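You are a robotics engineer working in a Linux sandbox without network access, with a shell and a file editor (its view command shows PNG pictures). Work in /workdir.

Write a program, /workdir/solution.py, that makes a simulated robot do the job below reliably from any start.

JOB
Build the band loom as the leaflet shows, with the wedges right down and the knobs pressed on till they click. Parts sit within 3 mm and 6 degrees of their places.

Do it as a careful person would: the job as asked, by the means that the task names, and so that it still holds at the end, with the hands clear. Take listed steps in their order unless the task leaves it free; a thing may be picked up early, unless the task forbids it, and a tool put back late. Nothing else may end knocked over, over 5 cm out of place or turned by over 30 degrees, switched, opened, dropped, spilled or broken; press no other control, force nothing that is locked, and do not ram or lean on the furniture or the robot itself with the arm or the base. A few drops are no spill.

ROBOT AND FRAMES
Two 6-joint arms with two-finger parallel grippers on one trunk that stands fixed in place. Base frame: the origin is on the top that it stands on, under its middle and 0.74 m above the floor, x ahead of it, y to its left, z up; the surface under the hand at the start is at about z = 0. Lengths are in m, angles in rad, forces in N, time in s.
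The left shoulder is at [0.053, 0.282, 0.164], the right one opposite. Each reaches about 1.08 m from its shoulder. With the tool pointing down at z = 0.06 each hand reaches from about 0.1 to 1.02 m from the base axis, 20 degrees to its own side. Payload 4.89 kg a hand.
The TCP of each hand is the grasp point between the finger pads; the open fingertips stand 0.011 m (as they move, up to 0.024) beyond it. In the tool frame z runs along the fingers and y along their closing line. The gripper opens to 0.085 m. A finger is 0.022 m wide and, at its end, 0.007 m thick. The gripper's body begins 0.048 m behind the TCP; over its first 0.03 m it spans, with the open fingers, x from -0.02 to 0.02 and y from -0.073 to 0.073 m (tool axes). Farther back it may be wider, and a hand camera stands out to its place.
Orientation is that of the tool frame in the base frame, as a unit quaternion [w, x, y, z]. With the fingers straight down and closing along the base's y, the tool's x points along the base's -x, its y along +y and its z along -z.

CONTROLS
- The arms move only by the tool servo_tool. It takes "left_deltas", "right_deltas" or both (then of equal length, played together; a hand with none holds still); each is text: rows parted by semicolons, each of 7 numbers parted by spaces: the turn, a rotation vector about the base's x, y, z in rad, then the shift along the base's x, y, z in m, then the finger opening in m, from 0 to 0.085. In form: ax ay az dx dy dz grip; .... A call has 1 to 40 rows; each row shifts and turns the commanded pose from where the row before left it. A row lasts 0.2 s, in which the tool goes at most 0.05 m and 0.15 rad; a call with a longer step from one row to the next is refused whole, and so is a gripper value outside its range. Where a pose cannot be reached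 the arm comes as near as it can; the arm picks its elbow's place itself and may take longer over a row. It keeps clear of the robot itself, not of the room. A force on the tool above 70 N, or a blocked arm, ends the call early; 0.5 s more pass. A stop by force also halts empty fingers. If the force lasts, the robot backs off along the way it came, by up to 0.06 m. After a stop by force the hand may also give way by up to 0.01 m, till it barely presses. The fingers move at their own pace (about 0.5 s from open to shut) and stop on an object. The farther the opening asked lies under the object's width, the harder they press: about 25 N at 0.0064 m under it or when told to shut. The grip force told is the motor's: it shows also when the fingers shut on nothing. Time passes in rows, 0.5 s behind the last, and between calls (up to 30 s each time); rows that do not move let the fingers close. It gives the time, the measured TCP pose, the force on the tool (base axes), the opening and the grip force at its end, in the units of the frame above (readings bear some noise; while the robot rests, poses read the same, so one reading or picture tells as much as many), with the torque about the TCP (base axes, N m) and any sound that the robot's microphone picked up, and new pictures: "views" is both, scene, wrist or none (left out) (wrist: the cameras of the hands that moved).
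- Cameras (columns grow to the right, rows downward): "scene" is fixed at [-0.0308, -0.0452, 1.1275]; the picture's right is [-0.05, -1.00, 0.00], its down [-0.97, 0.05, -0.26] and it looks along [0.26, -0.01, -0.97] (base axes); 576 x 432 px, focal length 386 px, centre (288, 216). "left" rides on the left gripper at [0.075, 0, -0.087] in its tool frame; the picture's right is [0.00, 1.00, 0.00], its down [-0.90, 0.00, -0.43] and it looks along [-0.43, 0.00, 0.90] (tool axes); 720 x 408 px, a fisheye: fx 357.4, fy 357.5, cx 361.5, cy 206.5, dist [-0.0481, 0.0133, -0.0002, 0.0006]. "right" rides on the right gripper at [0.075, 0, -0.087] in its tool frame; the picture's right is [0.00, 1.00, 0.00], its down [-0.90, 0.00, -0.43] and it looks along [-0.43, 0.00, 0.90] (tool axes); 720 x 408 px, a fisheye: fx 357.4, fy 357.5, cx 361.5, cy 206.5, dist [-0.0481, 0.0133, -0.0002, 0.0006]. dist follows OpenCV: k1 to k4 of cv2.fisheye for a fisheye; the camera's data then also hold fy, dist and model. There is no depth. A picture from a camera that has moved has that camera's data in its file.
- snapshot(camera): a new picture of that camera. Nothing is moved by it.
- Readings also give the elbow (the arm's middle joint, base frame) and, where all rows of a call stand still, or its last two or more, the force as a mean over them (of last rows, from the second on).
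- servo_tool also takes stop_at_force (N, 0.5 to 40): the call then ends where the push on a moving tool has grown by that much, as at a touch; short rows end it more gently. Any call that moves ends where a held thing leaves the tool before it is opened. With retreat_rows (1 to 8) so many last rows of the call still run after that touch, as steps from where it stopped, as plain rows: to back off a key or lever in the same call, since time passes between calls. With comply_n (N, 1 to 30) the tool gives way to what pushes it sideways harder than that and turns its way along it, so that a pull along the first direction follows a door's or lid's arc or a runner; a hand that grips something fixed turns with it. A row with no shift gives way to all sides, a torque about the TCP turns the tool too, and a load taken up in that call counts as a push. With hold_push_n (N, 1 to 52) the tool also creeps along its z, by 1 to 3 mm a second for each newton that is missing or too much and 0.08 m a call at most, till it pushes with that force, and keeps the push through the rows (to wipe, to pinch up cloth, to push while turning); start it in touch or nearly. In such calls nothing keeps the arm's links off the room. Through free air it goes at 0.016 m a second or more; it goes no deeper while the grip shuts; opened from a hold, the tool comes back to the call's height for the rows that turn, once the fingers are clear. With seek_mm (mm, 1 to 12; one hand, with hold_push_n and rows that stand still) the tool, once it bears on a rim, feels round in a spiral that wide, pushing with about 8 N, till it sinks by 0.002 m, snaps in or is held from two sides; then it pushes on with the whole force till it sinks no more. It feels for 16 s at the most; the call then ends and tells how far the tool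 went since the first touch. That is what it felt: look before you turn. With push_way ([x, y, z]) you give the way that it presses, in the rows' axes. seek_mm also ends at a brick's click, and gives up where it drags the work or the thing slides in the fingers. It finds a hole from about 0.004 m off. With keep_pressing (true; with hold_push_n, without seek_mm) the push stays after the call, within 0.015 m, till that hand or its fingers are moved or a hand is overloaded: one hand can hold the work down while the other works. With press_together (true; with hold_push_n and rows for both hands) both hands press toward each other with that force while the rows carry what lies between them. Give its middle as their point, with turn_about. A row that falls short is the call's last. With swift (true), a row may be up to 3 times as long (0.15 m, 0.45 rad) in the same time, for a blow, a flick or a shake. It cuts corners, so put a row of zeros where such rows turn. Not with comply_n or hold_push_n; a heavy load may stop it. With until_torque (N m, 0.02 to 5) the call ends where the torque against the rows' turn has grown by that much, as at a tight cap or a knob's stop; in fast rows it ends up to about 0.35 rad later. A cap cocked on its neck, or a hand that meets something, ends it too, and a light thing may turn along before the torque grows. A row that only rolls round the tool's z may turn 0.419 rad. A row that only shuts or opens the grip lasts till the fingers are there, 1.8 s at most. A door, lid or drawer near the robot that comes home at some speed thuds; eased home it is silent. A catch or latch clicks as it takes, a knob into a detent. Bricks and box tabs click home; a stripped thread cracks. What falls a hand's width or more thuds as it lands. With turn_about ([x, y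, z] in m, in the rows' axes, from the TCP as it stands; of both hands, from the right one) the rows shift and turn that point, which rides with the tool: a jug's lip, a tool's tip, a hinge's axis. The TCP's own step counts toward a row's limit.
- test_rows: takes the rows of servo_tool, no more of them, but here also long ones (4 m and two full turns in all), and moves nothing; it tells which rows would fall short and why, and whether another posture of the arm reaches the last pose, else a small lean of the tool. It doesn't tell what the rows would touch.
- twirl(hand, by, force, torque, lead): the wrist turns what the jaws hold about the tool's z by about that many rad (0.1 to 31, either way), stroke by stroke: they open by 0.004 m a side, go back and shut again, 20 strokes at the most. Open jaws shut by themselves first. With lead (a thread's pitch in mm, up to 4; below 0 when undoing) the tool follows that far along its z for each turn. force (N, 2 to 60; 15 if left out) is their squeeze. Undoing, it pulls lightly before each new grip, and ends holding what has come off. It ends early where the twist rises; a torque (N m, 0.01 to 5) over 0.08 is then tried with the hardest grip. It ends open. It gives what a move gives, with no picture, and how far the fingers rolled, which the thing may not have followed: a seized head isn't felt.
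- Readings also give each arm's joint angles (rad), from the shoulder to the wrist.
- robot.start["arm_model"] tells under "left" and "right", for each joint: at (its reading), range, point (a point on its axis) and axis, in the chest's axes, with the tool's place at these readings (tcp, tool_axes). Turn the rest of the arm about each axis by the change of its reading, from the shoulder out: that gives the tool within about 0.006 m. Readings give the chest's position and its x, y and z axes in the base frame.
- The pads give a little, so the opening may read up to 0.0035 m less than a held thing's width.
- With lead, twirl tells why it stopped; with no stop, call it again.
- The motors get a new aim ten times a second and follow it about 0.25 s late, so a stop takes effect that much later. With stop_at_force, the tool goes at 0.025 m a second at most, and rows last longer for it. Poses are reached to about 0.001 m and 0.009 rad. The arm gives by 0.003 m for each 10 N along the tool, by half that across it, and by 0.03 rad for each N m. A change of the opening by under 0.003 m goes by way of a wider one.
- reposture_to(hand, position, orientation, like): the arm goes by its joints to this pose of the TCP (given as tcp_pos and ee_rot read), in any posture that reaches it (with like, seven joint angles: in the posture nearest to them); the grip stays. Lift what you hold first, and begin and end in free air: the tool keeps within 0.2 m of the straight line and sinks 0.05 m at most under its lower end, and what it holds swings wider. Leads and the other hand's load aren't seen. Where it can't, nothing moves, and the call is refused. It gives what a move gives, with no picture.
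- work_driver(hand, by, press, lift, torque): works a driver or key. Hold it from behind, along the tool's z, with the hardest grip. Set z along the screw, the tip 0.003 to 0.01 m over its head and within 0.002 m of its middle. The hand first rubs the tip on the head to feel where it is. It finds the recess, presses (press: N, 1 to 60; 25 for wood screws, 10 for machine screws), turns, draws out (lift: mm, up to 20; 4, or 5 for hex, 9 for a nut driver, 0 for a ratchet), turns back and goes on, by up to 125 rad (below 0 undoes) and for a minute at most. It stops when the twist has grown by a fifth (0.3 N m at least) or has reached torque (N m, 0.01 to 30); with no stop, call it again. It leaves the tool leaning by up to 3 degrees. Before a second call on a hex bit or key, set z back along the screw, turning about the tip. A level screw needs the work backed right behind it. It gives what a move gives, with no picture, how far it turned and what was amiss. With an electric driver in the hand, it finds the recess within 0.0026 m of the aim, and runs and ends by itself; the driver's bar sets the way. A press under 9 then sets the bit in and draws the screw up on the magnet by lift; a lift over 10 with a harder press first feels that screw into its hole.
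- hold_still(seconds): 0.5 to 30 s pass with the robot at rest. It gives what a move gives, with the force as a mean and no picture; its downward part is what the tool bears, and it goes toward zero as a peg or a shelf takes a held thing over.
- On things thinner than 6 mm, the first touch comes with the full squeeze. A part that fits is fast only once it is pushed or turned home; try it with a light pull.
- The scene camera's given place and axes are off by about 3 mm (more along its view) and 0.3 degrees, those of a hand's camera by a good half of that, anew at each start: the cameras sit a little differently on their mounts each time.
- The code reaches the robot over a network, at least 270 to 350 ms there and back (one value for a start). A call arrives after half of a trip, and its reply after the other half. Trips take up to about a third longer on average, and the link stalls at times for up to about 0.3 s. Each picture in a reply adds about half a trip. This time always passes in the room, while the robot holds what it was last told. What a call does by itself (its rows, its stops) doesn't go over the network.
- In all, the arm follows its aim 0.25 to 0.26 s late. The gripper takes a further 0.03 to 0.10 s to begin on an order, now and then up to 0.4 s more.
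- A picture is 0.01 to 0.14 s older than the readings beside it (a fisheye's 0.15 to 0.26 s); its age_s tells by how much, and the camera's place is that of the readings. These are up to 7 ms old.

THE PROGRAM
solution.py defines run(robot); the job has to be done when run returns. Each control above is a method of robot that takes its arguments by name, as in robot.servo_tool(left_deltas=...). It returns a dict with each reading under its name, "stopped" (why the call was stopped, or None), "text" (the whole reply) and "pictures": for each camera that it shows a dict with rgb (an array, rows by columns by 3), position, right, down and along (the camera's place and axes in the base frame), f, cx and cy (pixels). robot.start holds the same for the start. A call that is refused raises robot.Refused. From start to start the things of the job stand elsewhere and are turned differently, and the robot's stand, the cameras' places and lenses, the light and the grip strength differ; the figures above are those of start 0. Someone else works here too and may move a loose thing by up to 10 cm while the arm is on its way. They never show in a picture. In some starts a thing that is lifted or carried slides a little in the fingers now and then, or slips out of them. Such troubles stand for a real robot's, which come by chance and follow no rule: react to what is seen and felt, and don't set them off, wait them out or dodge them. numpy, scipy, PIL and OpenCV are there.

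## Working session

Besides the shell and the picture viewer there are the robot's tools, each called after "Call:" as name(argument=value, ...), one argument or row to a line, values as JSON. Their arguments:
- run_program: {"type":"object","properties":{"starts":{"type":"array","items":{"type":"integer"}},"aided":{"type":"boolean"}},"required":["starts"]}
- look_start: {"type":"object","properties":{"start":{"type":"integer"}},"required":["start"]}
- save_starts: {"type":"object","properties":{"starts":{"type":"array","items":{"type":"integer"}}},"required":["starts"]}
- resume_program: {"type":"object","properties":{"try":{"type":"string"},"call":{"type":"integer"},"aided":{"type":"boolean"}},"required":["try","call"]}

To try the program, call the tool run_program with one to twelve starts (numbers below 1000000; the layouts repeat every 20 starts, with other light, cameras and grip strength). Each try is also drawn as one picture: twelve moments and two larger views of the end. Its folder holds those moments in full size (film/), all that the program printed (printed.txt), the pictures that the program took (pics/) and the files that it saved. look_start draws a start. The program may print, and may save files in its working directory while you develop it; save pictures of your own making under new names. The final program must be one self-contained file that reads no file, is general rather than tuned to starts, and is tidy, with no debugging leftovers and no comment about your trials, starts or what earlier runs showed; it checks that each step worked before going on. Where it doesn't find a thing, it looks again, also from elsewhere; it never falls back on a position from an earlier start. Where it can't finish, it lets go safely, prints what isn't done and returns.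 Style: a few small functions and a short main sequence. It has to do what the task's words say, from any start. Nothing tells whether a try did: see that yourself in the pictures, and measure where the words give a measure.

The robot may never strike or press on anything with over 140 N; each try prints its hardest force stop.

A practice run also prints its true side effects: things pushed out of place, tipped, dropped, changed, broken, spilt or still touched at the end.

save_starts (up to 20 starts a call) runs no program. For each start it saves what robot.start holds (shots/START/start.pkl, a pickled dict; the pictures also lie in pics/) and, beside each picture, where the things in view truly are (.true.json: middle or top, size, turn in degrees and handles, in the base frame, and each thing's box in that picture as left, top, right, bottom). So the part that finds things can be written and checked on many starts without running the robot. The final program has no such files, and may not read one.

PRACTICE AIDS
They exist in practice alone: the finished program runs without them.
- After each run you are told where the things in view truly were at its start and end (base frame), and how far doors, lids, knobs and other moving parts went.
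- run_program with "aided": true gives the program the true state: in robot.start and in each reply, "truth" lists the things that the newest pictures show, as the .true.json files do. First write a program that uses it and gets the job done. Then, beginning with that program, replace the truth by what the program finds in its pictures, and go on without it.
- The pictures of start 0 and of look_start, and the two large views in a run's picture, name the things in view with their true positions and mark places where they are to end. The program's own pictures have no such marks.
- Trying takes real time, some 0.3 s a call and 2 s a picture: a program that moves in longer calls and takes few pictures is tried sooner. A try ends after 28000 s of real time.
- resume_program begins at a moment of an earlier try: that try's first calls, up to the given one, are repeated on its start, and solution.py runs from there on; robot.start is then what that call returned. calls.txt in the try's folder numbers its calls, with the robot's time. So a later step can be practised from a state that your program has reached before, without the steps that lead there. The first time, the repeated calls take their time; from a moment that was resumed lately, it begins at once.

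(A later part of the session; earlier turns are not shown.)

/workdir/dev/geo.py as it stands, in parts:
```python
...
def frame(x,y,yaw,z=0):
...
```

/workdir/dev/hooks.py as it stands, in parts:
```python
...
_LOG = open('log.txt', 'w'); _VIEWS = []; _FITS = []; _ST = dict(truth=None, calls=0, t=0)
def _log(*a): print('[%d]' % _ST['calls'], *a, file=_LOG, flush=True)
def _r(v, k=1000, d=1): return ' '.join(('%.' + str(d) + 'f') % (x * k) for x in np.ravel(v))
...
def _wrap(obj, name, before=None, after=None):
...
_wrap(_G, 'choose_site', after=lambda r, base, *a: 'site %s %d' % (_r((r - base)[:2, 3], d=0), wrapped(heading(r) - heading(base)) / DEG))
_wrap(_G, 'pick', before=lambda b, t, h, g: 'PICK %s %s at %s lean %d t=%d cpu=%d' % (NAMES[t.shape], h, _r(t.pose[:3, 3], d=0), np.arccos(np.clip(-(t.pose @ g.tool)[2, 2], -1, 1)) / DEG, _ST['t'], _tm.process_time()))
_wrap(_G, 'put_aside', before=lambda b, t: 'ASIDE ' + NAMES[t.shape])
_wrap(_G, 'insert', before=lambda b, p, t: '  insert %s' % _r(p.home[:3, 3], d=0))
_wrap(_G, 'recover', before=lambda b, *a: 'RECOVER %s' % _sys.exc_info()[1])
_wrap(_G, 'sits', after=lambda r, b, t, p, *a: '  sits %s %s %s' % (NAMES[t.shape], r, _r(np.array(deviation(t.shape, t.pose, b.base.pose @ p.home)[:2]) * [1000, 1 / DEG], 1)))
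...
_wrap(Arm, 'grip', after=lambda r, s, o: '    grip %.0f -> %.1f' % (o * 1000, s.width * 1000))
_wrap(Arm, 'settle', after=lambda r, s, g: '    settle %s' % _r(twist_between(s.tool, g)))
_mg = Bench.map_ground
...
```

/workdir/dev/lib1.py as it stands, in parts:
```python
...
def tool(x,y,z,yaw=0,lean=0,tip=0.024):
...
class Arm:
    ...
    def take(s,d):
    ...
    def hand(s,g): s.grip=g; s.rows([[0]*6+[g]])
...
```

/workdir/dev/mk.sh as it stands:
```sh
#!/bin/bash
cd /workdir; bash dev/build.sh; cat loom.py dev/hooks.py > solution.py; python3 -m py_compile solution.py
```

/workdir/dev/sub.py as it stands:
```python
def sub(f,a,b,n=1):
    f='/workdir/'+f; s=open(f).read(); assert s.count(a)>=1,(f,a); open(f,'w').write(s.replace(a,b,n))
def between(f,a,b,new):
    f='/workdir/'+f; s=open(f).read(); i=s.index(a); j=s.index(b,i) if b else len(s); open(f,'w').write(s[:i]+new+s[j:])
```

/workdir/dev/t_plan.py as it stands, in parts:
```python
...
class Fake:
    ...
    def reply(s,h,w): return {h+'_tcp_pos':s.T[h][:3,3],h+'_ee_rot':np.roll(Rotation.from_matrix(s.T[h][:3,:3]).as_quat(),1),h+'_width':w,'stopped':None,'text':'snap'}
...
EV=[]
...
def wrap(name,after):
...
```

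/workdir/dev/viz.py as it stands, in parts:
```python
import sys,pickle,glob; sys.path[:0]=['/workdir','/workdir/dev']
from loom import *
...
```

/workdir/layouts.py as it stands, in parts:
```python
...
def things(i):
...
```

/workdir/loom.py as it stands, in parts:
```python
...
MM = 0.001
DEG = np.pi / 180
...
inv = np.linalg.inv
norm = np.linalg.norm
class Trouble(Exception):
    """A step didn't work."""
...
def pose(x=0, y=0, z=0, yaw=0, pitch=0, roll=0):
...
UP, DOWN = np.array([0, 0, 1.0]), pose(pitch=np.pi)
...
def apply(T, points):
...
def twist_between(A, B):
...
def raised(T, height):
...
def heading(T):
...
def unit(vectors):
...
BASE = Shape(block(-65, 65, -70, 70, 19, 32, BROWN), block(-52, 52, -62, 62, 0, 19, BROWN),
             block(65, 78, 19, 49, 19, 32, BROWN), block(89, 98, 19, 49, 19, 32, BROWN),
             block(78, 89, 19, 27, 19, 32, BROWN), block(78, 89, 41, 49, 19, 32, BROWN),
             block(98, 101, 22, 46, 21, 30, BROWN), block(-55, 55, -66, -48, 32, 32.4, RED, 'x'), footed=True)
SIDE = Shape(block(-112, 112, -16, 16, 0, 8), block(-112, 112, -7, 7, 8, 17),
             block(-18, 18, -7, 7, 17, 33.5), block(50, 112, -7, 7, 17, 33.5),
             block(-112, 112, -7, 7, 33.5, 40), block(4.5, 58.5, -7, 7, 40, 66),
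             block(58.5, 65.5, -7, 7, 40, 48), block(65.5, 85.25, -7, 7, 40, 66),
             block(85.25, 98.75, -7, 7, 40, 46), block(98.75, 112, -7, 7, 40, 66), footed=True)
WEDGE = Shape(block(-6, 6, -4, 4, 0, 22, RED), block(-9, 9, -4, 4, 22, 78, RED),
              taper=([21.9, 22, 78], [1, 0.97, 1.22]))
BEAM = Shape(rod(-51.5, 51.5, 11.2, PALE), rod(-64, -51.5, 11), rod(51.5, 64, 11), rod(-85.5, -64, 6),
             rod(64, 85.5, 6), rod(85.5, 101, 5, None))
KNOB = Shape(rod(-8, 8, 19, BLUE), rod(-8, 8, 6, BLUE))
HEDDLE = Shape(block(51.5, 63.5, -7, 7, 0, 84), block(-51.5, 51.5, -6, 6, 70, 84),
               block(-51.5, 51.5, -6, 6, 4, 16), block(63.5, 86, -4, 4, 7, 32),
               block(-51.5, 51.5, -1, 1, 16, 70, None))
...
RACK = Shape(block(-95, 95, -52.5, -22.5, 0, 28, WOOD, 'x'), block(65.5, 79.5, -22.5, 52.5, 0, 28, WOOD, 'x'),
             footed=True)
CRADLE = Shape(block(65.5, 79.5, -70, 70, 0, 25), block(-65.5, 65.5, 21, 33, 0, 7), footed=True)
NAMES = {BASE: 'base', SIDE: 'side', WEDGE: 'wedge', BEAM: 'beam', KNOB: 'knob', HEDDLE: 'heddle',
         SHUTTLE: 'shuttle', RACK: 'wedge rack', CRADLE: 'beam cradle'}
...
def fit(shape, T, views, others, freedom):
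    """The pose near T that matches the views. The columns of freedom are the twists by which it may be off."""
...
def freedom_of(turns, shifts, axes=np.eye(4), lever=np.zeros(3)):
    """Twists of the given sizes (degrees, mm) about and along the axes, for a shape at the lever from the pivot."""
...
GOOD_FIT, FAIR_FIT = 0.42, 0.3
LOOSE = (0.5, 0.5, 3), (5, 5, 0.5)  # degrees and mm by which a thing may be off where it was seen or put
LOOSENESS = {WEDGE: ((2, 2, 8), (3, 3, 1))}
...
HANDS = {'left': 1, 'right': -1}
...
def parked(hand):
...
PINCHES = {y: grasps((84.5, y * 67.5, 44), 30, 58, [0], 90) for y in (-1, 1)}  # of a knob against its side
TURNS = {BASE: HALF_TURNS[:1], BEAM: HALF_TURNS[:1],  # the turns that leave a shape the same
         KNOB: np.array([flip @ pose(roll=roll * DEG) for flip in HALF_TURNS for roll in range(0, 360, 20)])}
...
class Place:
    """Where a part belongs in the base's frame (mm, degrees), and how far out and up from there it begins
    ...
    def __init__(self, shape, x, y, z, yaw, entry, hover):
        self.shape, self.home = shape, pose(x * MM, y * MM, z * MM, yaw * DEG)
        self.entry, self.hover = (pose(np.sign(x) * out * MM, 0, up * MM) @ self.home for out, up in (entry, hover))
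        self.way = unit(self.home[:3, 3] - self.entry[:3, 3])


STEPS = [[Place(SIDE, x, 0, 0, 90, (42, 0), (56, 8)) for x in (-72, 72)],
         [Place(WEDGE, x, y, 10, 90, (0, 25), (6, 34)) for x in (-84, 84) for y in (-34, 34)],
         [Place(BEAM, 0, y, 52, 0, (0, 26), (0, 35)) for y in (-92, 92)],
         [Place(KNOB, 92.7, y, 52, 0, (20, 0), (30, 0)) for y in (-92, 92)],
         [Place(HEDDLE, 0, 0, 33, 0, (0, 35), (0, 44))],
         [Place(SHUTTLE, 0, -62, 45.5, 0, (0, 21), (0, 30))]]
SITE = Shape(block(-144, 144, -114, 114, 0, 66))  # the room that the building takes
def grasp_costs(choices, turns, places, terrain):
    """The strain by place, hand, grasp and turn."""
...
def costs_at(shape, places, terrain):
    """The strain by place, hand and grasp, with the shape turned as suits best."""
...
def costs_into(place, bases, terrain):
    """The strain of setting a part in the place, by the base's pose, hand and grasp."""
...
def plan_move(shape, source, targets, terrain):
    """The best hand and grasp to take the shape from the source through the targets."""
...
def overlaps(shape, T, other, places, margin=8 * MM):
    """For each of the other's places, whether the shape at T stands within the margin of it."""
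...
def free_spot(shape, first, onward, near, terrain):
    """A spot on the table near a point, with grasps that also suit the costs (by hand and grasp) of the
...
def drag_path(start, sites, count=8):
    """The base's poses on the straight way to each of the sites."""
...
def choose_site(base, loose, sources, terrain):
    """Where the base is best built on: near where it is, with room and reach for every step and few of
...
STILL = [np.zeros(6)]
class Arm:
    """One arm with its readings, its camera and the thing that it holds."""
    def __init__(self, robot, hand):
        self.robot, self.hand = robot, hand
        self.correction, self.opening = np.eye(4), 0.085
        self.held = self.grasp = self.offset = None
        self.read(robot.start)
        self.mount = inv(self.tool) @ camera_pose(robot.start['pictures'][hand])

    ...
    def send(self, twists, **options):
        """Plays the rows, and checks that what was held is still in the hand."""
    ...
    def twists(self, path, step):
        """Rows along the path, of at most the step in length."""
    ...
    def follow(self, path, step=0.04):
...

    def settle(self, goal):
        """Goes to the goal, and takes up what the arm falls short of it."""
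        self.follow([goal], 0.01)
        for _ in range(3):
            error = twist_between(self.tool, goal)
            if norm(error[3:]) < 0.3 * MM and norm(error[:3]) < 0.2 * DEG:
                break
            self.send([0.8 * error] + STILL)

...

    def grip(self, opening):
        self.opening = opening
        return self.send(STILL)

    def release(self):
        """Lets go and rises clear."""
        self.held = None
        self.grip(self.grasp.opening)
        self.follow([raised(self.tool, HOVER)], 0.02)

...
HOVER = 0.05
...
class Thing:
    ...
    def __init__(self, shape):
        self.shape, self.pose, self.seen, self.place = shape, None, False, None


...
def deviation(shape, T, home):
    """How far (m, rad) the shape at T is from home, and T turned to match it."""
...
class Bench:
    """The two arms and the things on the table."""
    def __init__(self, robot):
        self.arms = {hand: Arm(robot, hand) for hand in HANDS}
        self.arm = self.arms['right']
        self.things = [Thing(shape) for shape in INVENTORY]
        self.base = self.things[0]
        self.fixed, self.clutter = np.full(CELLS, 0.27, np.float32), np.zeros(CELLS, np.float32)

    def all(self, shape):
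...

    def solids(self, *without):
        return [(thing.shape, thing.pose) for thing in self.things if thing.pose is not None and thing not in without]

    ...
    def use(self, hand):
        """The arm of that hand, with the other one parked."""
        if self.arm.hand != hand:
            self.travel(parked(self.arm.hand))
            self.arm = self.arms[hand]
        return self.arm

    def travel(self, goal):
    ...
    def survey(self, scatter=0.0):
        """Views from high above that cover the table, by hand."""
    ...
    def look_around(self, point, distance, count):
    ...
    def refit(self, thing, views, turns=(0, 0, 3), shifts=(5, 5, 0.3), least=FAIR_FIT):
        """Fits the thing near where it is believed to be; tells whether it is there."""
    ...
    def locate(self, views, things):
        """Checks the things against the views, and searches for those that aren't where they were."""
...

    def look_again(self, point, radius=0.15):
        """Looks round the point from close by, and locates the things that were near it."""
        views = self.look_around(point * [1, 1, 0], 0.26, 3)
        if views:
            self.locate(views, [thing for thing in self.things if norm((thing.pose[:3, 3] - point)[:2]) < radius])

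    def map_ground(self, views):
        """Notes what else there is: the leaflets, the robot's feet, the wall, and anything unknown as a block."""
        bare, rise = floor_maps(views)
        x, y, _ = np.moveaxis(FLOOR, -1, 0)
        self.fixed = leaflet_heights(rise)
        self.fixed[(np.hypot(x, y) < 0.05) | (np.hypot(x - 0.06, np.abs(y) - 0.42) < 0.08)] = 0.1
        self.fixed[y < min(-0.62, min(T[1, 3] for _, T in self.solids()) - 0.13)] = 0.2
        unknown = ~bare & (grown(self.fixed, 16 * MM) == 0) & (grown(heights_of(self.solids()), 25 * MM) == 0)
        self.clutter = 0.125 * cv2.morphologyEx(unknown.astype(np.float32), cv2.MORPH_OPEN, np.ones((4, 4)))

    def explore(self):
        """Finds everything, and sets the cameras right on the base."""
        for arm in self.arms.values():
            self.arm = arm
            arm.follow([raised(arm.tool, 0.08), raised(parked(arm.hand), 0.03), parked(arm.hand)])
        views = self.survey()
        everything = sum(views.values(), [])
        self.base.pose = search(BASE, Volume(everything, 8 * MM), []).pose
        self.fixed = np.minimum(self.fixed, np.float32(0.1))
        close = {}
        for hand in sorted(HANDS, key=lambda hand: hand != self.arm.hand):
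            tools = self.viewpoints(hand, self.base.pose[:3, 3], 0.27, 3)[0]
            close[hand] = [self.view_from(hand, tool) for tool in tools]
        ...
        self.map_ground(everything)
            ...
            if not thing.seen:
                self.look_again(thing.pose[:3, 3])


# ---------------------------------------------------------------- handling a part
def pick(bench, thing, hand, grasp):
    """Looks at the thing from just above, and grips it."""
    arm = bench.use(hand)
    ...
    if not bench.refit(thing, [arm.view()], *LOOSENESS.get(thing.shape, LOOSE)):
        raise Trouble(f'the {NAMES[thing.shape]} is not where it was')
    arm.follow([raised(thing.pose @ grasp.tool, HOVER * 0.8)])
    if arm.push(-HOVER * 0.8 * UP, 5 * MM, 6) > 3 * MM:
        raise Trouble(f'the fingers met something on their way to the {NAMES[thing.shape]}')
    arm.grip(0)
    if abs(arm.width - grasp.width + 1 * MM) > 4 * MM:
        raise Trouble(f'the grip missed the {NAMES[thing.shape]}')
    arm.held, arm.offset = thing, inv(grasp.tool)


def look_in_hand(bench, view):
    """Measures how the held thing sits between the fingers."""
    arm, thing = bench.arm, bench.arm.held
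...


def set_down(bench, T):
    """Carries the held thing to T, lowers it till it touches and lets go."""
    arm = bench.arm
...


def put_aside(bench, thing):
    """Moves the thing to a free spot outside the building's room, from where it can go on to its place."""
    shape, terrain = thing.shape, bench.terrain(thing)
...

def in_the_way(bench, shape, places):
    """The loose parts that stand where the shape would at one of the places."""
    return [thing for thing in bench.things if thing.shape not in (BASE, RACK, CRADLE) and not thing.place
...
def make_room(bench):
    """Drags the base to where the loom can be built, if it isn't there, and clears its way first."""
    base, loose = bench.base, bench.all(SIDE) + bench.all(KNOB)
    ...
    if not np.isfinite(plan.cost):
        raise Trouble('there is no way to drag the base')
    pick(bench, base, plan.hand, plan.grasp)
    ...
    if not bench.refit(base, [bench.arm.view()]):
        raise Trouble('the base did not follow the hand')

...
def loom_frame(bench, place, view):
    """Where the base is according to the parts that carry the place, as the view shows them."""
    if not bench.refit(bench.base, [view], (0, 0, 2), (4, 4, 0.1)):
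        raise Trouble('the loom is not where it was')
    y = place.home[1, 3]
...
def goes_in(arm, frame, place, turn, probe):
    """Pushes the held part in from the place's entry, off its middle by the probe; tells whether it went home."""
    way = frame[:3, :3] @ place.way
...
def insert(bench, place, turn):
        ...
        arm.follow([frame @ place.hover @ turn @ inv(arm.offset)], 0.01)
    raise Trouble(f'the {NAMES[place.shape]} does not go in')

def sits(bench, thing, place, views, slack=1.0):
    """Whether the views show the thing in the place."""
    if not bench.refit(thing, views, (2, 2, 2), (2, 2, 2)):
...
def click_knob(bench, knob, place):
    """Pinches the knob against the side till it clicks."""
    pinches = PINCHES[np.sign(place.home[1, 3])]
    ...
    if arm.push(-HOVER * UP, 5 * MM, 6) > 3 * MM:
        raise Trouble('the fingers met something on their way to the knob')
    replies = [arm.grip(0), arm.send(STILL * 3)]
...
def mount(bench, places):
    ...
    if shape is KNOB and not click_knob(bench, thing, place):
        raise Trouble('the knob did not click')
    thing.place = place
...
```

```bash
cd /workdir && cat > src/j_job.py <<'E'
# ---------------------------------------------------------------- handling a part

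def pick(bench, thing, plan):
    """Looks at the thing from just above, and grips it."""
    bench.focus, thing.pose = thing, thing.pose @ plan.source_turn
    arm, grasp = bench.use(plan.hand), plan.grasp
    arm.grasp, arm.opening = grasp, grasp.opening
    bench.travel(raised(thing.pose @ grasp.tool, HOVER))
    if not bench.refit(thing, [arm.view()], *LOOSENESS.get(thing.shape, LOOSE)):
        raise Trouble(f'the {NAMES[thing.shape]} is not where it was')
    arm.follow([raised(thing.pose @ grasp.tool, HOVER * 0.8)])
    if arm.push(-HOVER * 0.8 * UP, 5 * MM) > 3 * MM:
        raise Trouble(f'the fingers met something on their way to the {NAMES[thing.shape]}')
    arm.grip(0)
    if abs(arm.width - grasp.width + 1 * MM) > 4 * MM:
        raise Trouble(f'the grip missed the {NAMES[thing.shape]}')
    arm.held, arm.offset, arm.source = thing, inv(grasp.tool), thing.pose
    draw_out(bench)


def draw_out(bench):
    """Draws a held part that is partly in a place back out of it."""
    arm, base = bench.arm, bench.base.pose
    for place in bench.free_places():
        back = (place.entry - inv(base) @ arm.held.pose)[:3, 3]
        if place.shape is arm.held.shape and 0 < -back @ place.way < 0.05 and norm(np.cross(back, place.way)) < 6 * MM:
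            arm.follow([pose(*base[:3, :3] @ place.way * (back @ place.way)) @ arm.tool], 0.005)


def set_down(bench, T, slack=5 * MM):
    """Carries the held thing to T, lowers it till it touches and lets go."""
    arm = bench.arm
    bench.travel(raised(T @ inv(arm.offset), 28 * MM))
    if arm.push(-30 * MM * UP, 3 * MM, 4) > 2 * MM + slack:
        raise Trouble(f'the {NAMES[arm.held.shape]} met something on its way down')
    arm.release()


def put_aside(bench, thing):
    """Moves the thing to a free spot outside the building's room, from where it can go on to its place."""
    shape, terrain = thing.shape, bench.terrain(thing)
    bench.focus = thing
    thing.moves += 1
    if thing.moves > 5:
        raise Trouble(f'no good spot was found for the {NAMES[shape]}')
    reserved = [(BASE, T) for T in drag_path(bench.base.pose, [bench.site])[0]] + [(SITE, bench.site)]
    onward = [costs_into(place, bench.site[None], terrain)[0] for place in bench.free_places() if place.shape is shape]
    spot = free_spot(shape, costs_at(shape, thing.pose[None], terrain)[0], np.min(onward, 0), thing.pose[:3, 3],
                     bench.terrain(thing, also=reserved))
    plan = plan_move(shape, thing.pose, [spot], terrain)
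    pick(bench, thing, plan)
    set_down(bench, spot @ plan.target_turn)


def in_the_way(bench, shape, places):
    """The loose parts that stand where the shape would at one of the places."""
    return [thing for thing in bench.loose() if overlaps(thing.shape, thing.pose, shape, np.array(places)).any()]


def make_room(bench):
    """Drags the base to where the loom can be built, if it isn't there, and clears its way first."""
    base, loose = bench.base, bench.all(SIDE) + bench.all(KNOB)
    bench.site = choose_site(base.pose, [(thing.shape, thing.pose) for thing in loose], bench.solids(),
                             bench.terrain(base, *loose))
    distance, angle, _ = deviation(BASE, base.pose, bench.site)
    if distance > 8 * MM or angle > 4 * DEG:
        for thing in in_the_way(bench, BASE, drag_path(base.pose, [bench.site])[0]):
            put_aside(bench, thing)
        plan = plan_move(BASE, base.pose, drag_path(base.pose, [bench.site])[0], bench.terrain(base))
        if not np.isfinite(plan.cost):
            raise Trouble('there is no way to drag the base')
        pick(bench, base, plan)
        bench.arm.follow(list(drag_path(base.pose, [bench.site])[0] @ plan.grasp.tool), 0.008)
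        bench.arm.release()
        if not bench.refit(base, [bench.arm.view()]):
            raise Trouble('the base did not follow the hand')
    bench.has_room = True


# ---------------------------------------------------------------- putting a part in its place

PROBES = np.array([(0, 0), (0.9, 0), (-0.9, 0), (0, 0.9), (0, -0.9)]) * MM  # across the way in


def look_in_hand(bench, view):
    """Measures how the held thing sits between the fingers."""
    arm, thing = bench.arm, bench.arm.held
    freedom = freedom_of([0.5, 2, 0.5], [1.5, 0.4, 2.5], arm.tool, thing.pose[:3, 3] - arm.tool[:3, 3])
    found = fit(thing.shape, thing.pose, [view], bench.solids(thing), freedom)
    if found.quality > FAIR_FIT:
        thing.pose, arm.offset = found.pose, inv(arm.tool) @ found.pose


def loom_frame(bench, place, view):
    """Where the base is according to the parts that carry the place, as the view shows them."""
    if not bench.refit(bench.base, [view], (0, 0, 2), (4, 4, 0.1)):
        raise Trouble('the loom is not where it was')
    if place.shape in (SIDE, WEDGE):
        return bench.base.pose
    sides, y = sorted(bench.all(SIDE), key=lambda side: side.place.home[0, 3]), place.home[1, 3]
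    for side in sides:
        bench.refit(side, [view], (0, 0, 0.4), (1, 1, 0.1))
    a, b = (apply(side.pose, np.array([[y, 0, 0]]))[0] for side in sides)
    return pose(*(a + b)[:2] / 2, 0, np.arctan2(*(b - a)[1::-1])) @ pose(y=-y)


def stand_on_table(arm):
    """Lowers the held side till its foot lies flat on the table, which tells how it sits in the hand."""
    if arm.push(-14 * MM * UP, 2 * MM) < 1.5 * MM:
        raise Trouble('the side did not meet the table')
    arm.offset = inv(arm.tool) @ pose(*arm.held.pose[:2, 3], 0, heading(arm.held.pose))


def finds_stub(bench, place, way):
    """Starts the held knob on its stub. A miss meets no force, for the loom is light, but shifts the loom."""
    before = bench.base.pose @ place.home
    bench.arm.push(way * 9 * MM, 2 * MM)
    seen = bench.refit(bench.base, [bench.arm.view()], (0, 0, 2), (4, 4, 0.1))
    return seen and (bench.base.pose @ place.home - before)[:3, 3] @ way < 2.5 * MM


def goes_in(bench, frame, place, turn, probe):
    """Pushes the held part in from the place's entry, off its middle by the probe; tells whether it went home."""
    arm, way = bench.arm, frame[:3, :3] @ place.way
    entry = pose(*probe[0] * frame[:3, 1] + probe[1] * np.cross(way, frame[:3, 1])) @ frame @ place.entry @ turn
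    if place.shape is SIDE:
        arm.follow([raised(entry, 8 * MM) @ inv(arm.offset)], 0.01)
        stand_on_table(arm)
        entry = raised(entry, 0.8 * MM)
    arm.settle(entry, way)
    if place.shape is not KNOB or finds_stub(bench, place, way):
        depth = (frame @ place.home - arm.held.pose)[:3, 3] @ way + place.overshoot
        if arm.push(way * depth, 2 * MM) < place.overshoot + 7 * MM:
            return True
    arm.follow([entry @ inv(arm.offset)], 0.01)
    return False


def insert(bench, place, turn):
    """Sets the held part in; if it doesn't go at once, looks anew and feels round."""
    arm = bench.arm
    for (measured, reach), probe in itertools.product(((False, 1), (True, 1), (False, 2.2)), PROBES):
        view = arm.view()
        if not probe.any():
            arm.offset = inv(arm.grasp.tool)
            arm.held.pose = arm.tool @ arm.offset
        if measured and not probe.any() or place.shape is KNOB:
            look_in_hand(bench, view)
        if goes_in(bench, loom_frame(bench, place, view), place, turn, probe * reach):
            return
    raise Trouble(f'the {NAMES[place.shape]} does not go in')


def sits(bench, thing, place, views):
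    """Whether the views show the thing in the place."""
    turns = (0.7, 0.7, 1) if len(views) == 1 else (2, 2, 2)
    return bench.refit(thing, views, turns, (2, 2, 1.5)) and bench.fills(thing, place)


def choose_move(bench, places):
    """The best loose part for one of the places, that place, the plan, and what must be moved first."""
    shape, base, options = places[0].shape, bench.base.pose, []
    for thing, place in itertools.product([thing for thing in bench.loose() if thing.shape is shape], places):
        targets = [base @ place.hover, base @ place.home]
        blockers = [other for other in in_the_way(bench, shape, targets) if other is not thing and shape is SIDE]
        plan = plan_move(shape, thing.pose, targets, bench.terrain(thing, *blockers))
        cost = (min(plan.cost, 50) + 10 * len(blockers) + 10 * norm((thing.pose - targets[0])[:3, 3])
                + (plan.hand != bench.arm.hand) + 100 * (not thing.seen))
        options.append((cost, thing, place, plan, blockers))
    _, thing, place, plan, blockers = min(options, key=lambda option: option[0])
    if shape is SIDE:
        blockers += [other for other in in_the_way(bench, SITE, [base]) if other.shape is KNOB and other.moves < 2]
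    return thing, place, plan, blockers + [thing] * int(plan.cost > 12 + 10 * thing.moves)


def mount(bench, places):
    """Puts a loose part in one of the places, or first moves one from where it hinders or is hard to take."""
    bench.site = bench.base.pose
    thing, place, plan, to_move = choose_move(bench, places)
    if to_move:
        return put_aside(bench, to_move[0])
    pick(bench, thing, plan)
    bench.travel(bench.base.pose @ place.hover @ plan.target_turn @ inv(bench.arm.offset))
    insert(bench, place, plan.target_turn)
    bench.arm.release()
    view = bench.arm.view()
    seen = bench.refit(bench.base, [view])
    thing.pose = bench.base.pose @ place.home
    if not (seen and sits(bench, thing, place, [view])):
        raise Trouble(f'the {NAMES[thing.shape]} does not sit in its place')
    thing.place = place


def click_knob(bench, knob):
    """Pinches the knob against the side till it clicks."""
    bench.focus, pinches = knob, PINCHES[np.sign(knob.place.home[1, 3])]
    costs = grasp_costs(pinches, TURNS[BASE], bench.base.pose[None], bench.terrain(knob, *bench.all(BEAM)))
    costs = costs[0, :, :, 0] + [[hand != bench.arm.hand] for hand in HANDS]
    if not np.isfinite(costs.min()):
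        raise Trouble('there is no way to pinch the knob')
    h, g = np.unravel_index(costs.argmin(), costs.shape)
    arm = bench.use(list(HANDS)[h])
    arm.grasp, arm.opening = pinches[g], pinches[g].opening
    bench.travel(raised(bench.base.pose @ arm.grasp.tool, HOVER))
    if arm.push(-HOVER * UP, 5 * MM) > 3 * MM:
        raise Trouble('the fingers met something on their way to the knob')
    heard = any('snap' in reply['text'] for reply in (arm.grip(0), arm.send(STILL * 3)))
    knob.clicked = heard or abs(arm.width - arm.grasp.width) < 1 * MM
    arm.release()
    bench.refit(bench.base, [arm.view()])
    if not knob.clicked:
        raise Trouble('the knob did not click')
    knob.pose = bench.base.pose @ knob.place.home


# ---------------------------------------------------------------- the job

MAX_TROUBLES = 12


def inspect(bench):
    """Looks at the loom from three sides; a part that doesn't sit counts as loose again."""
    views = bench.look_around(bench.base.pose[:3, 3], 0.3, 3)
    if not (views and bench.refit(bench.base, views)):
        raise Trouble('the loom is not where it was')
    for thing in bench.things:
        if thing.place and not sits(bench, thing, thing.place, views):
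            bench.focus, thing.place, thing.clicked = thing, None, False
            raise Trouble(f'the {NAMES[thing.shape]} does not sit in its place')


def free_hand(bench):
    """Puts what the hand holds back where it came from, lets go and rises."""
    arm = bench.arm
    if arm.held and arm.held is not bench.base:
        draw_out(bench)
        set_down(bench, arm.source, slack=1)
    elif arm.grasp:
        arm.release()


def take_stock(bench):
    """Finds out where things are after a trouble."""
    free_hand(bench)
    thing = bench.focus
    bench.look_again(thing.pose[:3, 3])
    if not (thing.seen and bench.base.seen):
        bench.locate(sum(bench.survey(0.03).values(), []), [bench.base] + bench.loose())
    for thing, place in itertools.product(bench.loose(), bench.free_places()):
        if thing.seen and thing.shape is place.shape and bench.fills(thing, place):
            thing.place = place


def build(bench):
    """Does what is left of the leaflet's steps, in their order."""
    if not bench.has_room:
        make_room(bench)
    while True:
        for knob in bench.all(KNOB):
            if knob.place and not knob.clicked:
                click_knob(bench, knob)
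        free = bench.free_places()
        if not free:
            return inspect(bench)
        mount(bench, [place for place in free if place.shape is free[0].shape])


def attempt(bench, *steps):
    """Takes the steps; tells whether all of them worked."""
    try:
        for step in steps:
            step(bench)
    except (Trouble, bench.robot.Refused) as trouble:
        print(f'Trouble: {trouble}.')
        return False
    return True


def run(robot):
    bench = Bench(robot)
    done = any(attempt(bench, take_stock if bench.explored else Bench.explore, build) for _ in range(MAX_TROUBLES))
    if not attempt(bench, free_hand):
        attempt(bench, lambda bench: bench.arm.release())
    attempt(bench, Bench.park)
    missing = [f'{NAMES[place.shape]} not in place' for place in bench.free_places()]
    missing += ['knob not clicked' for knob in bench.all(KNOB) if knob.place and not knob.clicked]
    print('The loom is built.' if done else f'Not done: {", ".join(missing) or "the last check"}.')
E
python3 - <<'E'
import sys; sys.path.insert(0,'/workdir/dev')
from sub import *
between('src/h_arm.py',"    def settle(","    def grip(",'''    def settle(self, goal, way):
        """Brings the held thing to the goal, and takes up what the arm is off in yaw and across the way."""
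        self.follow([goal @ inv(self.offset)], 0.01)
        for _ in range(6):
            error = twist_between(self.held.pose, goal)
            shift = error[3:] - way * (error[3:] @ way)
            if norm(shift) < 0.3 * MM and abs(error[2]) < 0.2 * DEG:
                break
            self.send([0.8 * np.r_[0, 0, error[2], shift]] + STILL)

    def push(self, shift, step, force=6):
        """Shifts the tool till it meets the force; gives the distance that was left."""
        goal = pose(*shift) @ self.tool
        self.send(self.twists([goal], max(step, norm(shift) / 39)), stop_at_force=force)
        return (goal[:3, 3] - self.tool[:3, 3]) @ unit(shift)

''')
sub('src/h_arm.py',"self.held = self.grasp = self.offset = None","self.held = self.grasp = self.offset = self.source = None")
sub('src/h_arm.py','''        self.held = None
        self.grip(self.grasp.opening)
''','''        opening, self.held, self.grasp = self.grasp.opening, None, None
        self.grip(opening)
''')
sub('src/g_plan.py',"        self.way = unit(self.home[:3, 3] - self.entry[:3, 3])\n","        self.way = unit(self.home[:3, 3] - self.entry[:3, 3])\n        self.overshoot = (1 if shape is KNOB else 3) * MM\n")
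sub('src/g_plan.py',"Place(HEDDLE, 0, 0, 33, 0, (0, 35), (0, 44))","Place(HEDDLE, 0, 0, 33, 0, (0, 29), (0, 44))")
sub('src/i_bench.py',"self.shape, self.pose, self.seen, self.place = shape, None, False, None\n","self.shape, self.pose, self.place = shape, None, None\n        self.seen, self.clicked, self.moves = False, False, 0\n")
sub('src/i_bench.py',"        self.arms = {hand: Arm(robot, hand) for hand in HANDS}\n","        self.robot, self.arms = robot, {hand: Arm(robot, hand) for hand in HANDS}\n")
sub('src/i_bench.py',"        self.base = self.things[0]\n","        self.base = self.focus = self.things[0]  # the focus is the thing in work\n        self.site, self.explored, self.has_room = None, False, False\n")
sub('src/i_bench.py',"    def solids(",'''    def loose(self):
        return [thing for thing in self.things if thing.shape not in (BASE, RACK, CRADLE) and not thing.place]

    def free_places(self):
        return [place for place in sum(STEPS, []) if place not in [thing.place for thing in self.things]]

    def fills(self, thing, place):
        """Whether the thing's pose is that of the place; if so, it is turned to match it."""
        distance, angle, turned = deviation(thing.shape, thing.pose, self.base.pose @ place.home)
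        if distance > (9 if thing.shape is KNOB and not thing.clicked else 3) * MM or angle > 6 * DEG:
            return False
        thing.pose = turned
        return True

    def solids(''')
sub('src/i_bench.py','''            self.travel(parked(self.arm.hand))
            self.arm = self.arms[hand]
        return self.arm
''','''            self.park()
            self.arm = self.arms[hand]
        return self.arm

    def park(self):
        self.travel(parked(self.arm.hand))
''')
between('src/i_bench.py',"    def look_again(","    def map_ground",'''    def look_again(self, point):
        """Looks round the point from close by, and locates the base and the loose things that were near it."""
        views = self.look_around(point * [1, 1, 0], 0.28, 3)
        near = [thing for thing in self.things if not thing.place
                and norm((thing.pose[:3, 3] - point)[:2]) < (0.2 if thing is self.base else 0.12)]
        if views:
            self.locate(views, sorted(near, key=lambda thing: (thing is not self.base, thing is not self.focus)))

''')
sub('src/i_bench.py','''                self.look_again(thing.pose[:3, 3])
''','''                self.look_again(thing.pose[:3, 3])
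        self.explored = True
''')
sub('dev/hooks.py',"""before=lambda b, t, h, g: 'PICK %s %s at %s lean %d t=%d cpu=%d' % (NAMES[t.shape], h, _r(t.pose[:3, 3], d=0), np.arccos(np.clip(-(t.pose @ g.tool)[2, 2], -1, 1)) / DEG,""","""before=lambda b, t, p: 'PICK %s %s at %s lean %d cost %.1f t=%d cpu=%d' % (NAMES[t.shape], p.hand, _r(t.pose[:3, 3], d=0), np.arccos(np.clip(-(t.pose @ p.source_turn @ p.grasp.tool)[2, 2], -1, 1)) / DEG, p.cost,""")
sub('dev/hooks.py',"""_wrap(_G, 'recover', before=lambda b, *a: 'RECOVER %s' % _sys.exc_info()[1])""","""_wrap(_G, 'inspect', before=lambda b: 'INSPECT')
_wrap(_G, 'click_knob', before=lambda b, k: 'CLICK')
_wrap(_G, 'finds_stub', after=lambda r, *a: '    stub %s' % r)
_print = print
def print(*a, **k):
    if 'file' not in k: _log('SAY', *a)
    _print(*a, **k)""")
sub('dev/hooks.py',"""after=lambda r, s, g: '    settle %s' % _r(twist_between(s.tool, g)))""","""after=lambda r, s, g, w: '    settle %s' % _r(twist_between(s.held.pose, g)))""")
sub('dev/hooks.py',"def _log(*a): print(","def _log(*a): __import__('builtins').print(")
E
bash dev/mk.sh; python3 -m pyflakes loom.py 2>/dev/null; cat dev/t_plan.py
```

```text
from t_lay import *
import time,traceback
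class Fake:
    def __init__(s,i):
        s.start=pickle.load(open(f'/workdir/shots/{i}/start.pkl','rb')); s.T={h:parked(h) for h in HANDS}; s.calls=0; s.rows=0
        s.start.update(s.reply('left',0.085)); s.start.update(s.reply('right',0.085))
    def reply(s,h,w): return {h+'_tcp_pos':s.T[h][:3,3],h+'_ee_rot':np.roll(Rotation.from_matrix(s.T[h][:3,:3]).as_quat(),1),h+'_width':w,'stopped':None,'text':'snap'}
    def servo_tool(s,stop_at_force=None,**k):
        (key,txt),=k.items(); h=key.split('_')[0]; R=np.array([[float(v) for v in r.split()] for r in txt.split(';')]); assert len(R)<=40
        assert norm(R[:,3:6],axis=1).max()<=0.05 and norm(R[:,:3],axis=1).max()<=0.15
        s.calls+=1; s.rows+=len(R)
        for r in R: s.T[h]=moved(s.T[h],r[:6])
        return s.reply(h,R[-1,6] or s.b.arms[h].grasp.width)
EV=[]
def explore(b):
    b.arms['left'].robot.b=b; tt=all_truth(I); P=[t for t in map(truth_pose,tt) if t]
    for th in b.things:
        k=next((k for k,(s,T) in enumerate(P) if s is th.shape),None)
        if k is not None: th.pose=P.pop(k)[1]; th.seen=True
    for th in b.things:
        if th.pose is None:
            if th.shape is RACK:
                H=b.hints(RACK); th.pose=min(H,key=lambda T:norm(T[:2,3]-b.all(HEDDLE)[0].pose[:2,3]))
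            else: th.pose=pose(*b.all(BEAM)[0].pose[:2,3],0,heading(b.all(BEAM)[0].pose)); th.pose=pose(y=min(t.pose[1,3] for t in b.all(BEAM))-th.pose[1,3])@th.pose@pose(x=0.0)
    x,y=np.indices(CELLS)*CELL+CORNER[:,None,None]; b.fixed[:]=0
    for t in tt:
        if 'leaflet' in t['name']:
            a=t['yaw']*DEG+np.pi/2; u=(x-t['centre'][0])*np.cos(a)+(y-t['centre'][1])*np.sin(a)+0.0965; v=-(x-t['centre'][0])*np.sin(a)+(y-t['centre'][1])*np.cos(a)
            b.fixed=np.maximum(b.fixed,np.clip(u*np.tan(55*DEG),0,0.27)*(abs(v)<0.22)).astype(np.float32)
        elif truth_pose(t) is None: b.clutter[np.hypot(x-t['centre'][0],y-t['centre'][1])<0.02]=0.125
    b.fixed[np.hypot(x,y)<0.05]=0.1; b.fixed[np.hypot(x-0.06,abs(y)-0.42)<0.08]=0.1
    b.fixed[y<min(-0.62,min(T[1,3] for _,T in b.solids())-0.13)]=0.2
    b.clutter[(y>0.68)|(y<-0.92)|(x<0)]=0.125
    global B,START; B=b; START=b.solids()
Bench.explore=explore; Bench.refit=lambda *a,**k:True; Arm.view=lambda s:None; loom.look_in_hand=lambda *a:None
Bench.look_again=lambda *a:None; Bench.final_check=lambda *a:None
def wrap(name,after):
    f=getattr(loom,name)
    def g(*a,**k):
        r=f(*a,**k); after(r,*a,**k); return r
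    setattr(loom,name,g)
TR=[]
def on_route(r,hand,start,goal,hull,terrain,low):
    if low:
        P=np.array(r); z=apply(P,hull)[...,2].min(1); EV.append('^%d'%(z.max()*1000)); TR.append(P[:,:3,3])
wrap('route',on_route)
wrap('pick',lambda r,b,t,h,g:EV.append(' %s%s%s'%(h[0].upper(),NAMES[t.shape][:2],'' if b.arm.tool[2,2]<-0.99 else '/%d'%(np.arccos(-b.arm.tool[2,2])/DEG))))
wrap('put_aside',lambda r,b,t:(EV.append('*'),ASIDE.append((t.shape,t.pose))))
wrap('choose_site',lambda r,base,*a:EV.append('site %d,%d,%d'%(*(r-base)[:2,3]*1000,wrapped(heading(r)-heading(base))/DEG)))
ims=[]
import os
if os.environ.get('V'): wrap('plan_move',lambda r,s,*a:EV.append('(%.1f)'%r.cost))
_pa=loom.put_aside
def pa(*a):
    if len(ASIDE)>6:
        b,t=a; filled=[o.place for o in b.things]
        for p in sum(STEPS,[]):
            if p.shape is t.shape and p not in filled:
                print('into',np.round((b.site@p.home)[:3,3],2),np.round(costs_into(p,b.site[None],b.terrain(t))[0],1).tolist(),np.round(costs_into(p,b.site[None],b.terrain(b.base,*[o for o in b.things if o.place or o.shape is KNOB]))[0],1).tolist())
        print('at',np.round(t.pose[:3,3],3),np.round(costs_at(t.shape,t.pose[None],b.terrain(t))[0],1).tolist())
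        raise RuntimeError('loop')
    return _pa(*a)
loom.put_aside=pa
def shape_on(im,s,T,col):
    cv2.polylines(im,[cv2.convexHull(np.array([px(p) for p in apply(T,s.outline)]))],True,col,1)
for I in map(int,sys.argv[1:]):
    EV.clear(); TR.clear(); ASIDE=[]; F=Fake(I); t=time.time()
    try: loom.run(F)
    except Exception: print(traceback.format_exc()[-300:])
    print(I,''.join(EV),'| %d calls %d rows %.0fs'%(F.calls,F.rows,time.time()-t),flush=True)
    im=canvas()
    for s,T in START: shape_on(im,s,T,(0,150,0))
    for t_ in all_truth(I):
        if truth_pose(t_) is None: rect(im,t_,(0,0,255))
    for s,T in ASIDE: shape_on(im,s,T,(255,0,255))
    shape_on(im,SITE,B.base.pose,(255,0,0)); cv2.circle(im,px(apply(B.base.pose,np.array([[0.12,0,0]]))[0]),3,(255,0,0),-1)
    cv2.putText(im,str(I),(2,14),0,0.5,(0,0,0)); cv2.imwrite('/tmp/plan%d.png'%I,im[...,::-1])
```

```bash
cd /workdir && python3 - <<'E'
import sys; sys.path.insert(0,'/workdir/dev')
from sub import *
sub('dev/t_plan.py',"wrap('pick',lambda r,b,t,h,g:EV.append(' %s%s%s'%(h[0].upper(),","wrap('pick',lambda r,b,t,p:EV.append(' %s%s%s'%(p.hand[0].upper(),")
sub('dev/t_plan.py',"Bench.final_check=lambda *a:None","loom.stand_on_table=lambda *a:None; Fake.Refused=KeyError")
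sub('dev/t_plan.py',"global B,START;","b.explored=True; global B,START;")
sub('dev/t_plan.py',"return s.reply(h,R[-1,6] or s.b.arms[h].grasp.width)","return s.reply(h,R[-1,6] or s.b.arms[h].grasp.width)")
E
(OMP_NUM_THREADS=1 timeout 500 python3 dev/t_plan.py 0 8 3 > o1.txt 2>&1 & OMP_NUM_THREADS=1 timeout 500 python3 dev/t_plan.py 14 5 12 > o2.txt 2>&1; wait); cat o1.txt o2.txt | cut -c1-300
```

```text
The loom is built.
0 site 0,24,9 Rba Rsi^9 Lsi^15 Lwe^74 Lwe^74 Lwe^76 Lwe^76 Rbe^81 Rbe^101 Rkn/44^27 Lkn^27* Lkn/45^28* Rkn^76 Lhe^102 Rsh/19^82 | 160 calls 1536 rows 33s
Trouble: no good spot was found for the knob.
Trouble: no good spot was found for the knob.
Trouble: no good spot was found for the knob.
Trouble: no good spot was found for the knob.
Trouble: no good spot was found for the knob.
Trouble: no good spot was found for the knob.
Trouble: no good spot was found for the knob.
Trouble: no good spot was found for the knob.
Trouble: no good spot was found for the knob.
Trouble: no good spot was found for the knob.
Trouble: no good spot was found for the knob.
Trouble: no good spot was found for the knob.
Not done: knob not in place, heddle not in place, shuttle not in place.
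8 site 35,60,0 Rkn^28* Rba Rkn^28* Rsi/19^9 Rsi/20^41 Rwe^74 Rwe^74 Rwe^77 Rwe^78 Rbe^79 Rbe/20^103 Rkn/45^69 Lkn^28* Lkn^31* Lkn^35* Lkn^37* | 147 calls 1180 rows 37s
The loom is built.
3 site 36,-36,-9 Rba Rkn^27* Rsi^10 Lsi^12 Lwe^74 Lwe^74 Lwe^78 Lwe/19^76 Rbe^81 Rbe^79 Rkn/44^32 Rkn/45^28* Lkn^32 Lhe^103 Rsh^80 | 157 calls 1412 rows 31s
into [ 0.24 -0.41  0.05] [[inf, inf, inf, inf, inf, inf], [inf, inf, inf, inf, inf, inf]] [[inf, inf, inf, inf, inf, inf], [inf, inf, 3.4, 1.8, inf, inf]]
at [ 0.496 -0.077  0.006] [[inf, inf, 1.8, 1.8, 0.2, 0.2], [inf, inf, 1.6, 1.6, 0.0, 0.0]]
free if place.shape is free[0].shape])
    ~~~~~^^^^^^^^^^^^^^^^^^^^^^^^^^^^^^^^^^^^^^^^^^^^^^^^^^^^^^^^^^^^^^^^^^
  File "/workdir/loom.py", line 1333, in mount
    return put_aside(bench, to_move[0])
  File "/workdir/dev/t_plan.py", line 61, in pa
    raise RuntimeError('loop')
RuntimeError: loop

14 site 72,24,-19 Rkn^27* Rkn^33* Rba Rsi^9 Rsi/19^9 Rwe^75 Rwe^75 Rwe^74 Rwe/19^74 Rbe/19^80 Rbe/19^101 Rkn/44^28* Rkn^27 Rkn^36* Rkn^28* Rkn^27* Rkn^36* | 153 calls 1233 rows 38s
The loom is built.
5 site 84,12,9 Rba Rsi^40 Rsi^25 Lwe^74 Lwe^74 Lwe^78 Lwe^78 Lbe^79 Lbe^100 Lkn/44^32 Rkn/45^27 Lhe^104 Rsh^86 | 142 calls 1376 rows 27s
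The loom is built.
12 site 23,24,-9 Lba Rsi^40 Lsi/20^40 Lwe^74 Lwe^74 Lwe^75 Lwe^77 Lbe^81 Lbe^99 Lkn/44^33 Rkn/45^33 Lhe^103 Rsh^86 | 142 calls 1334 rows 27s
```

```bash
cd /workdir && python3 - <<'E'
import sys; sys.path.insert(0,'/workdir/dev')
from sub import *
sub('dev/t_plan.py',"        print('at',","""                for o in b.things:
                    if o is not t and (o.place or o is b.base):
                        c=costs_into(p,b.site[None],b.terrain(*[q for q in b.things if q is not o and (q.place or q is b.base or q is t)]))[0]
                        print(NAMES[o.shape],np.round((inv(b.site)@o.pose)[:3,3],3),np.round(c[1],1))
        print('at',""")
sub('dev/t_plan.py',"len(ASIDE)>6","a[1].moves>2")
E
(OMP_NUM_THREADS=1 timeout 500 python3 dev/t_plan.py 8 > o1.txt 2>&1 & OMP_NUM_THREADS=1 timeout 500 python3 dev/t_plan.py 14 > o2.txt 2>&1; wait); cat o1.txt o2.txt | cut -c1-200 | grep -v File
```

```text
into [ 0.24 -0.3   0.05] [[inf, inf, inf, inf, inf, inf], [inf, inf, inf, inf, inf, inf]] [[inf, inf, inf, inf, inf, inf], [3.2, 3.2, 2.1, 2.1, inf, inf]]
base [0. 0. 0.] [3.7 3.7 2.6 2.6 inf inf]
knob [0.093 0.092 0.052] [3.2 3.2 2.1 2.1 inf inf]
wedge [ 0.084 -0.034  0.01 ] [7.5 7.5 9.5 9.5 inf inf]
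wedge [-0.084 -0.034  0.01 ] [3.2 3.2 2.1 2.1 inf inf]
wedge [-0.084  0.034  0.01 ] [3.2 3.2 2.1 2.1 inf inf]
wedge [0.084 0.034 0.01 ] [3.2 3.2 2.1 2.1 inf inf]
side [-0.072  0.     0.   ] [3.2 3.2 3.1 2.1 inf inf]
side [0.072 0.    0.   ] [7.5 7.5 inf inf inf inf]
beam [ 0.    -0.092  0.052] [3.5 3.5 inf 2.6 inf inf]
beam [0.    0.092 0.052] [3.2 3.2 2.1 2.1 inf inf]
at [0.495 0.044 0.006] [[inf, inf, 1.6, 1.6, 0.0, 0.0], [inf, inf, 1.7, 2.0, 0.1, 0.1]]
free if place.shape is free[0].shape])
    ~~~~~^^^^^^^^^^^^^^^^^^^^^^^^^^^^^^^^^^^^^^^^^^^^^^^^^^^^^^^^^^^^^^^^^^
    return put_aside(bench, to_move[0])
    raise RuntimeError('loop')
RuntimeError: loop

8 site 35,47,0 Rkn^27* Rba Rkn^29* Rsi/19^9 Rsi/19^38 Rwe^74 Rwe^74 Rwe^78 Rwe^78 Rbe^79 Rbe/19^100 Rkn/44^35 Lkn^34* Lkn^29* | 130 calls 1070 rows 45s
into [ 0.24 -0.41  0.05] [[inf, inf, inf, inf, inf, inf], [inf, inf, inf, inf, inf, inf]] [[inf, inf, inf, inf, inf, inf], [inf, inf, 3.4, 1.8, inf, inf]]
base [0. 0. 0.] [inf inf 3.9 2.3 inf inf]
knob [ 0.093 -0.092  0.052] [inf inf 3.4 1.8 inf inf]
wedge [0.084 0.034 0.01 ] [inf inf 7.8 6.3 inf inf]
wedge [ 0.084 -0.034  0.01 ] [inf inf 3.4 1.8 inf inf]
wedge [-0.084  0.034  0.01 ] [inf inf 3.4 1.8 inf inf]
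wedge [-0.084 -0.034  0.01 ] [inf inf 3.4 1.8 inf inf]
side [ 0.072 -0.     0.   ] [inf inf inf inf inf inf]
side [-0.072  0.     0.   ] [inf inf 4.9 1.8 inf inf]
beam [ 0.    -0.092  0.052] [inf inf 3.4 1.8 inf inf]
beam [0.    0.092 0.052] [inf inf inf 2.3 inf inf]
at [ 0.515 -0.102  0.006] [[inf, inf, 2.4, 2.4, 0.3, 0.3], [inf, inf, 1.6, 1.6, 0.0, 0.0]]
free if place.shape is free[0].shape])
    ~~~~~^^^^^^^^^^^^^^^^^^^^^^^^^^^^^^^^^^^^^^^^^^^^^^^^^^^^^^^^^^^^^^^^^^
    return put_aside(bench, to_move[0])
    raise RuntimeError('loop')
RuntimeError: loop

14 site 72,24,-19 Rkn^27* Rkn^33* Rba Rsi^9 Rsi/19^9 Rwe^75 Rwe^75 Rwe^74 Rwe/19^74 Rbe/19^80 Rbe/19^101 Rkn/44^28* Rkn^27 Rkn^36* Rkn^28* | 137 calls 1128 rows 48s
```

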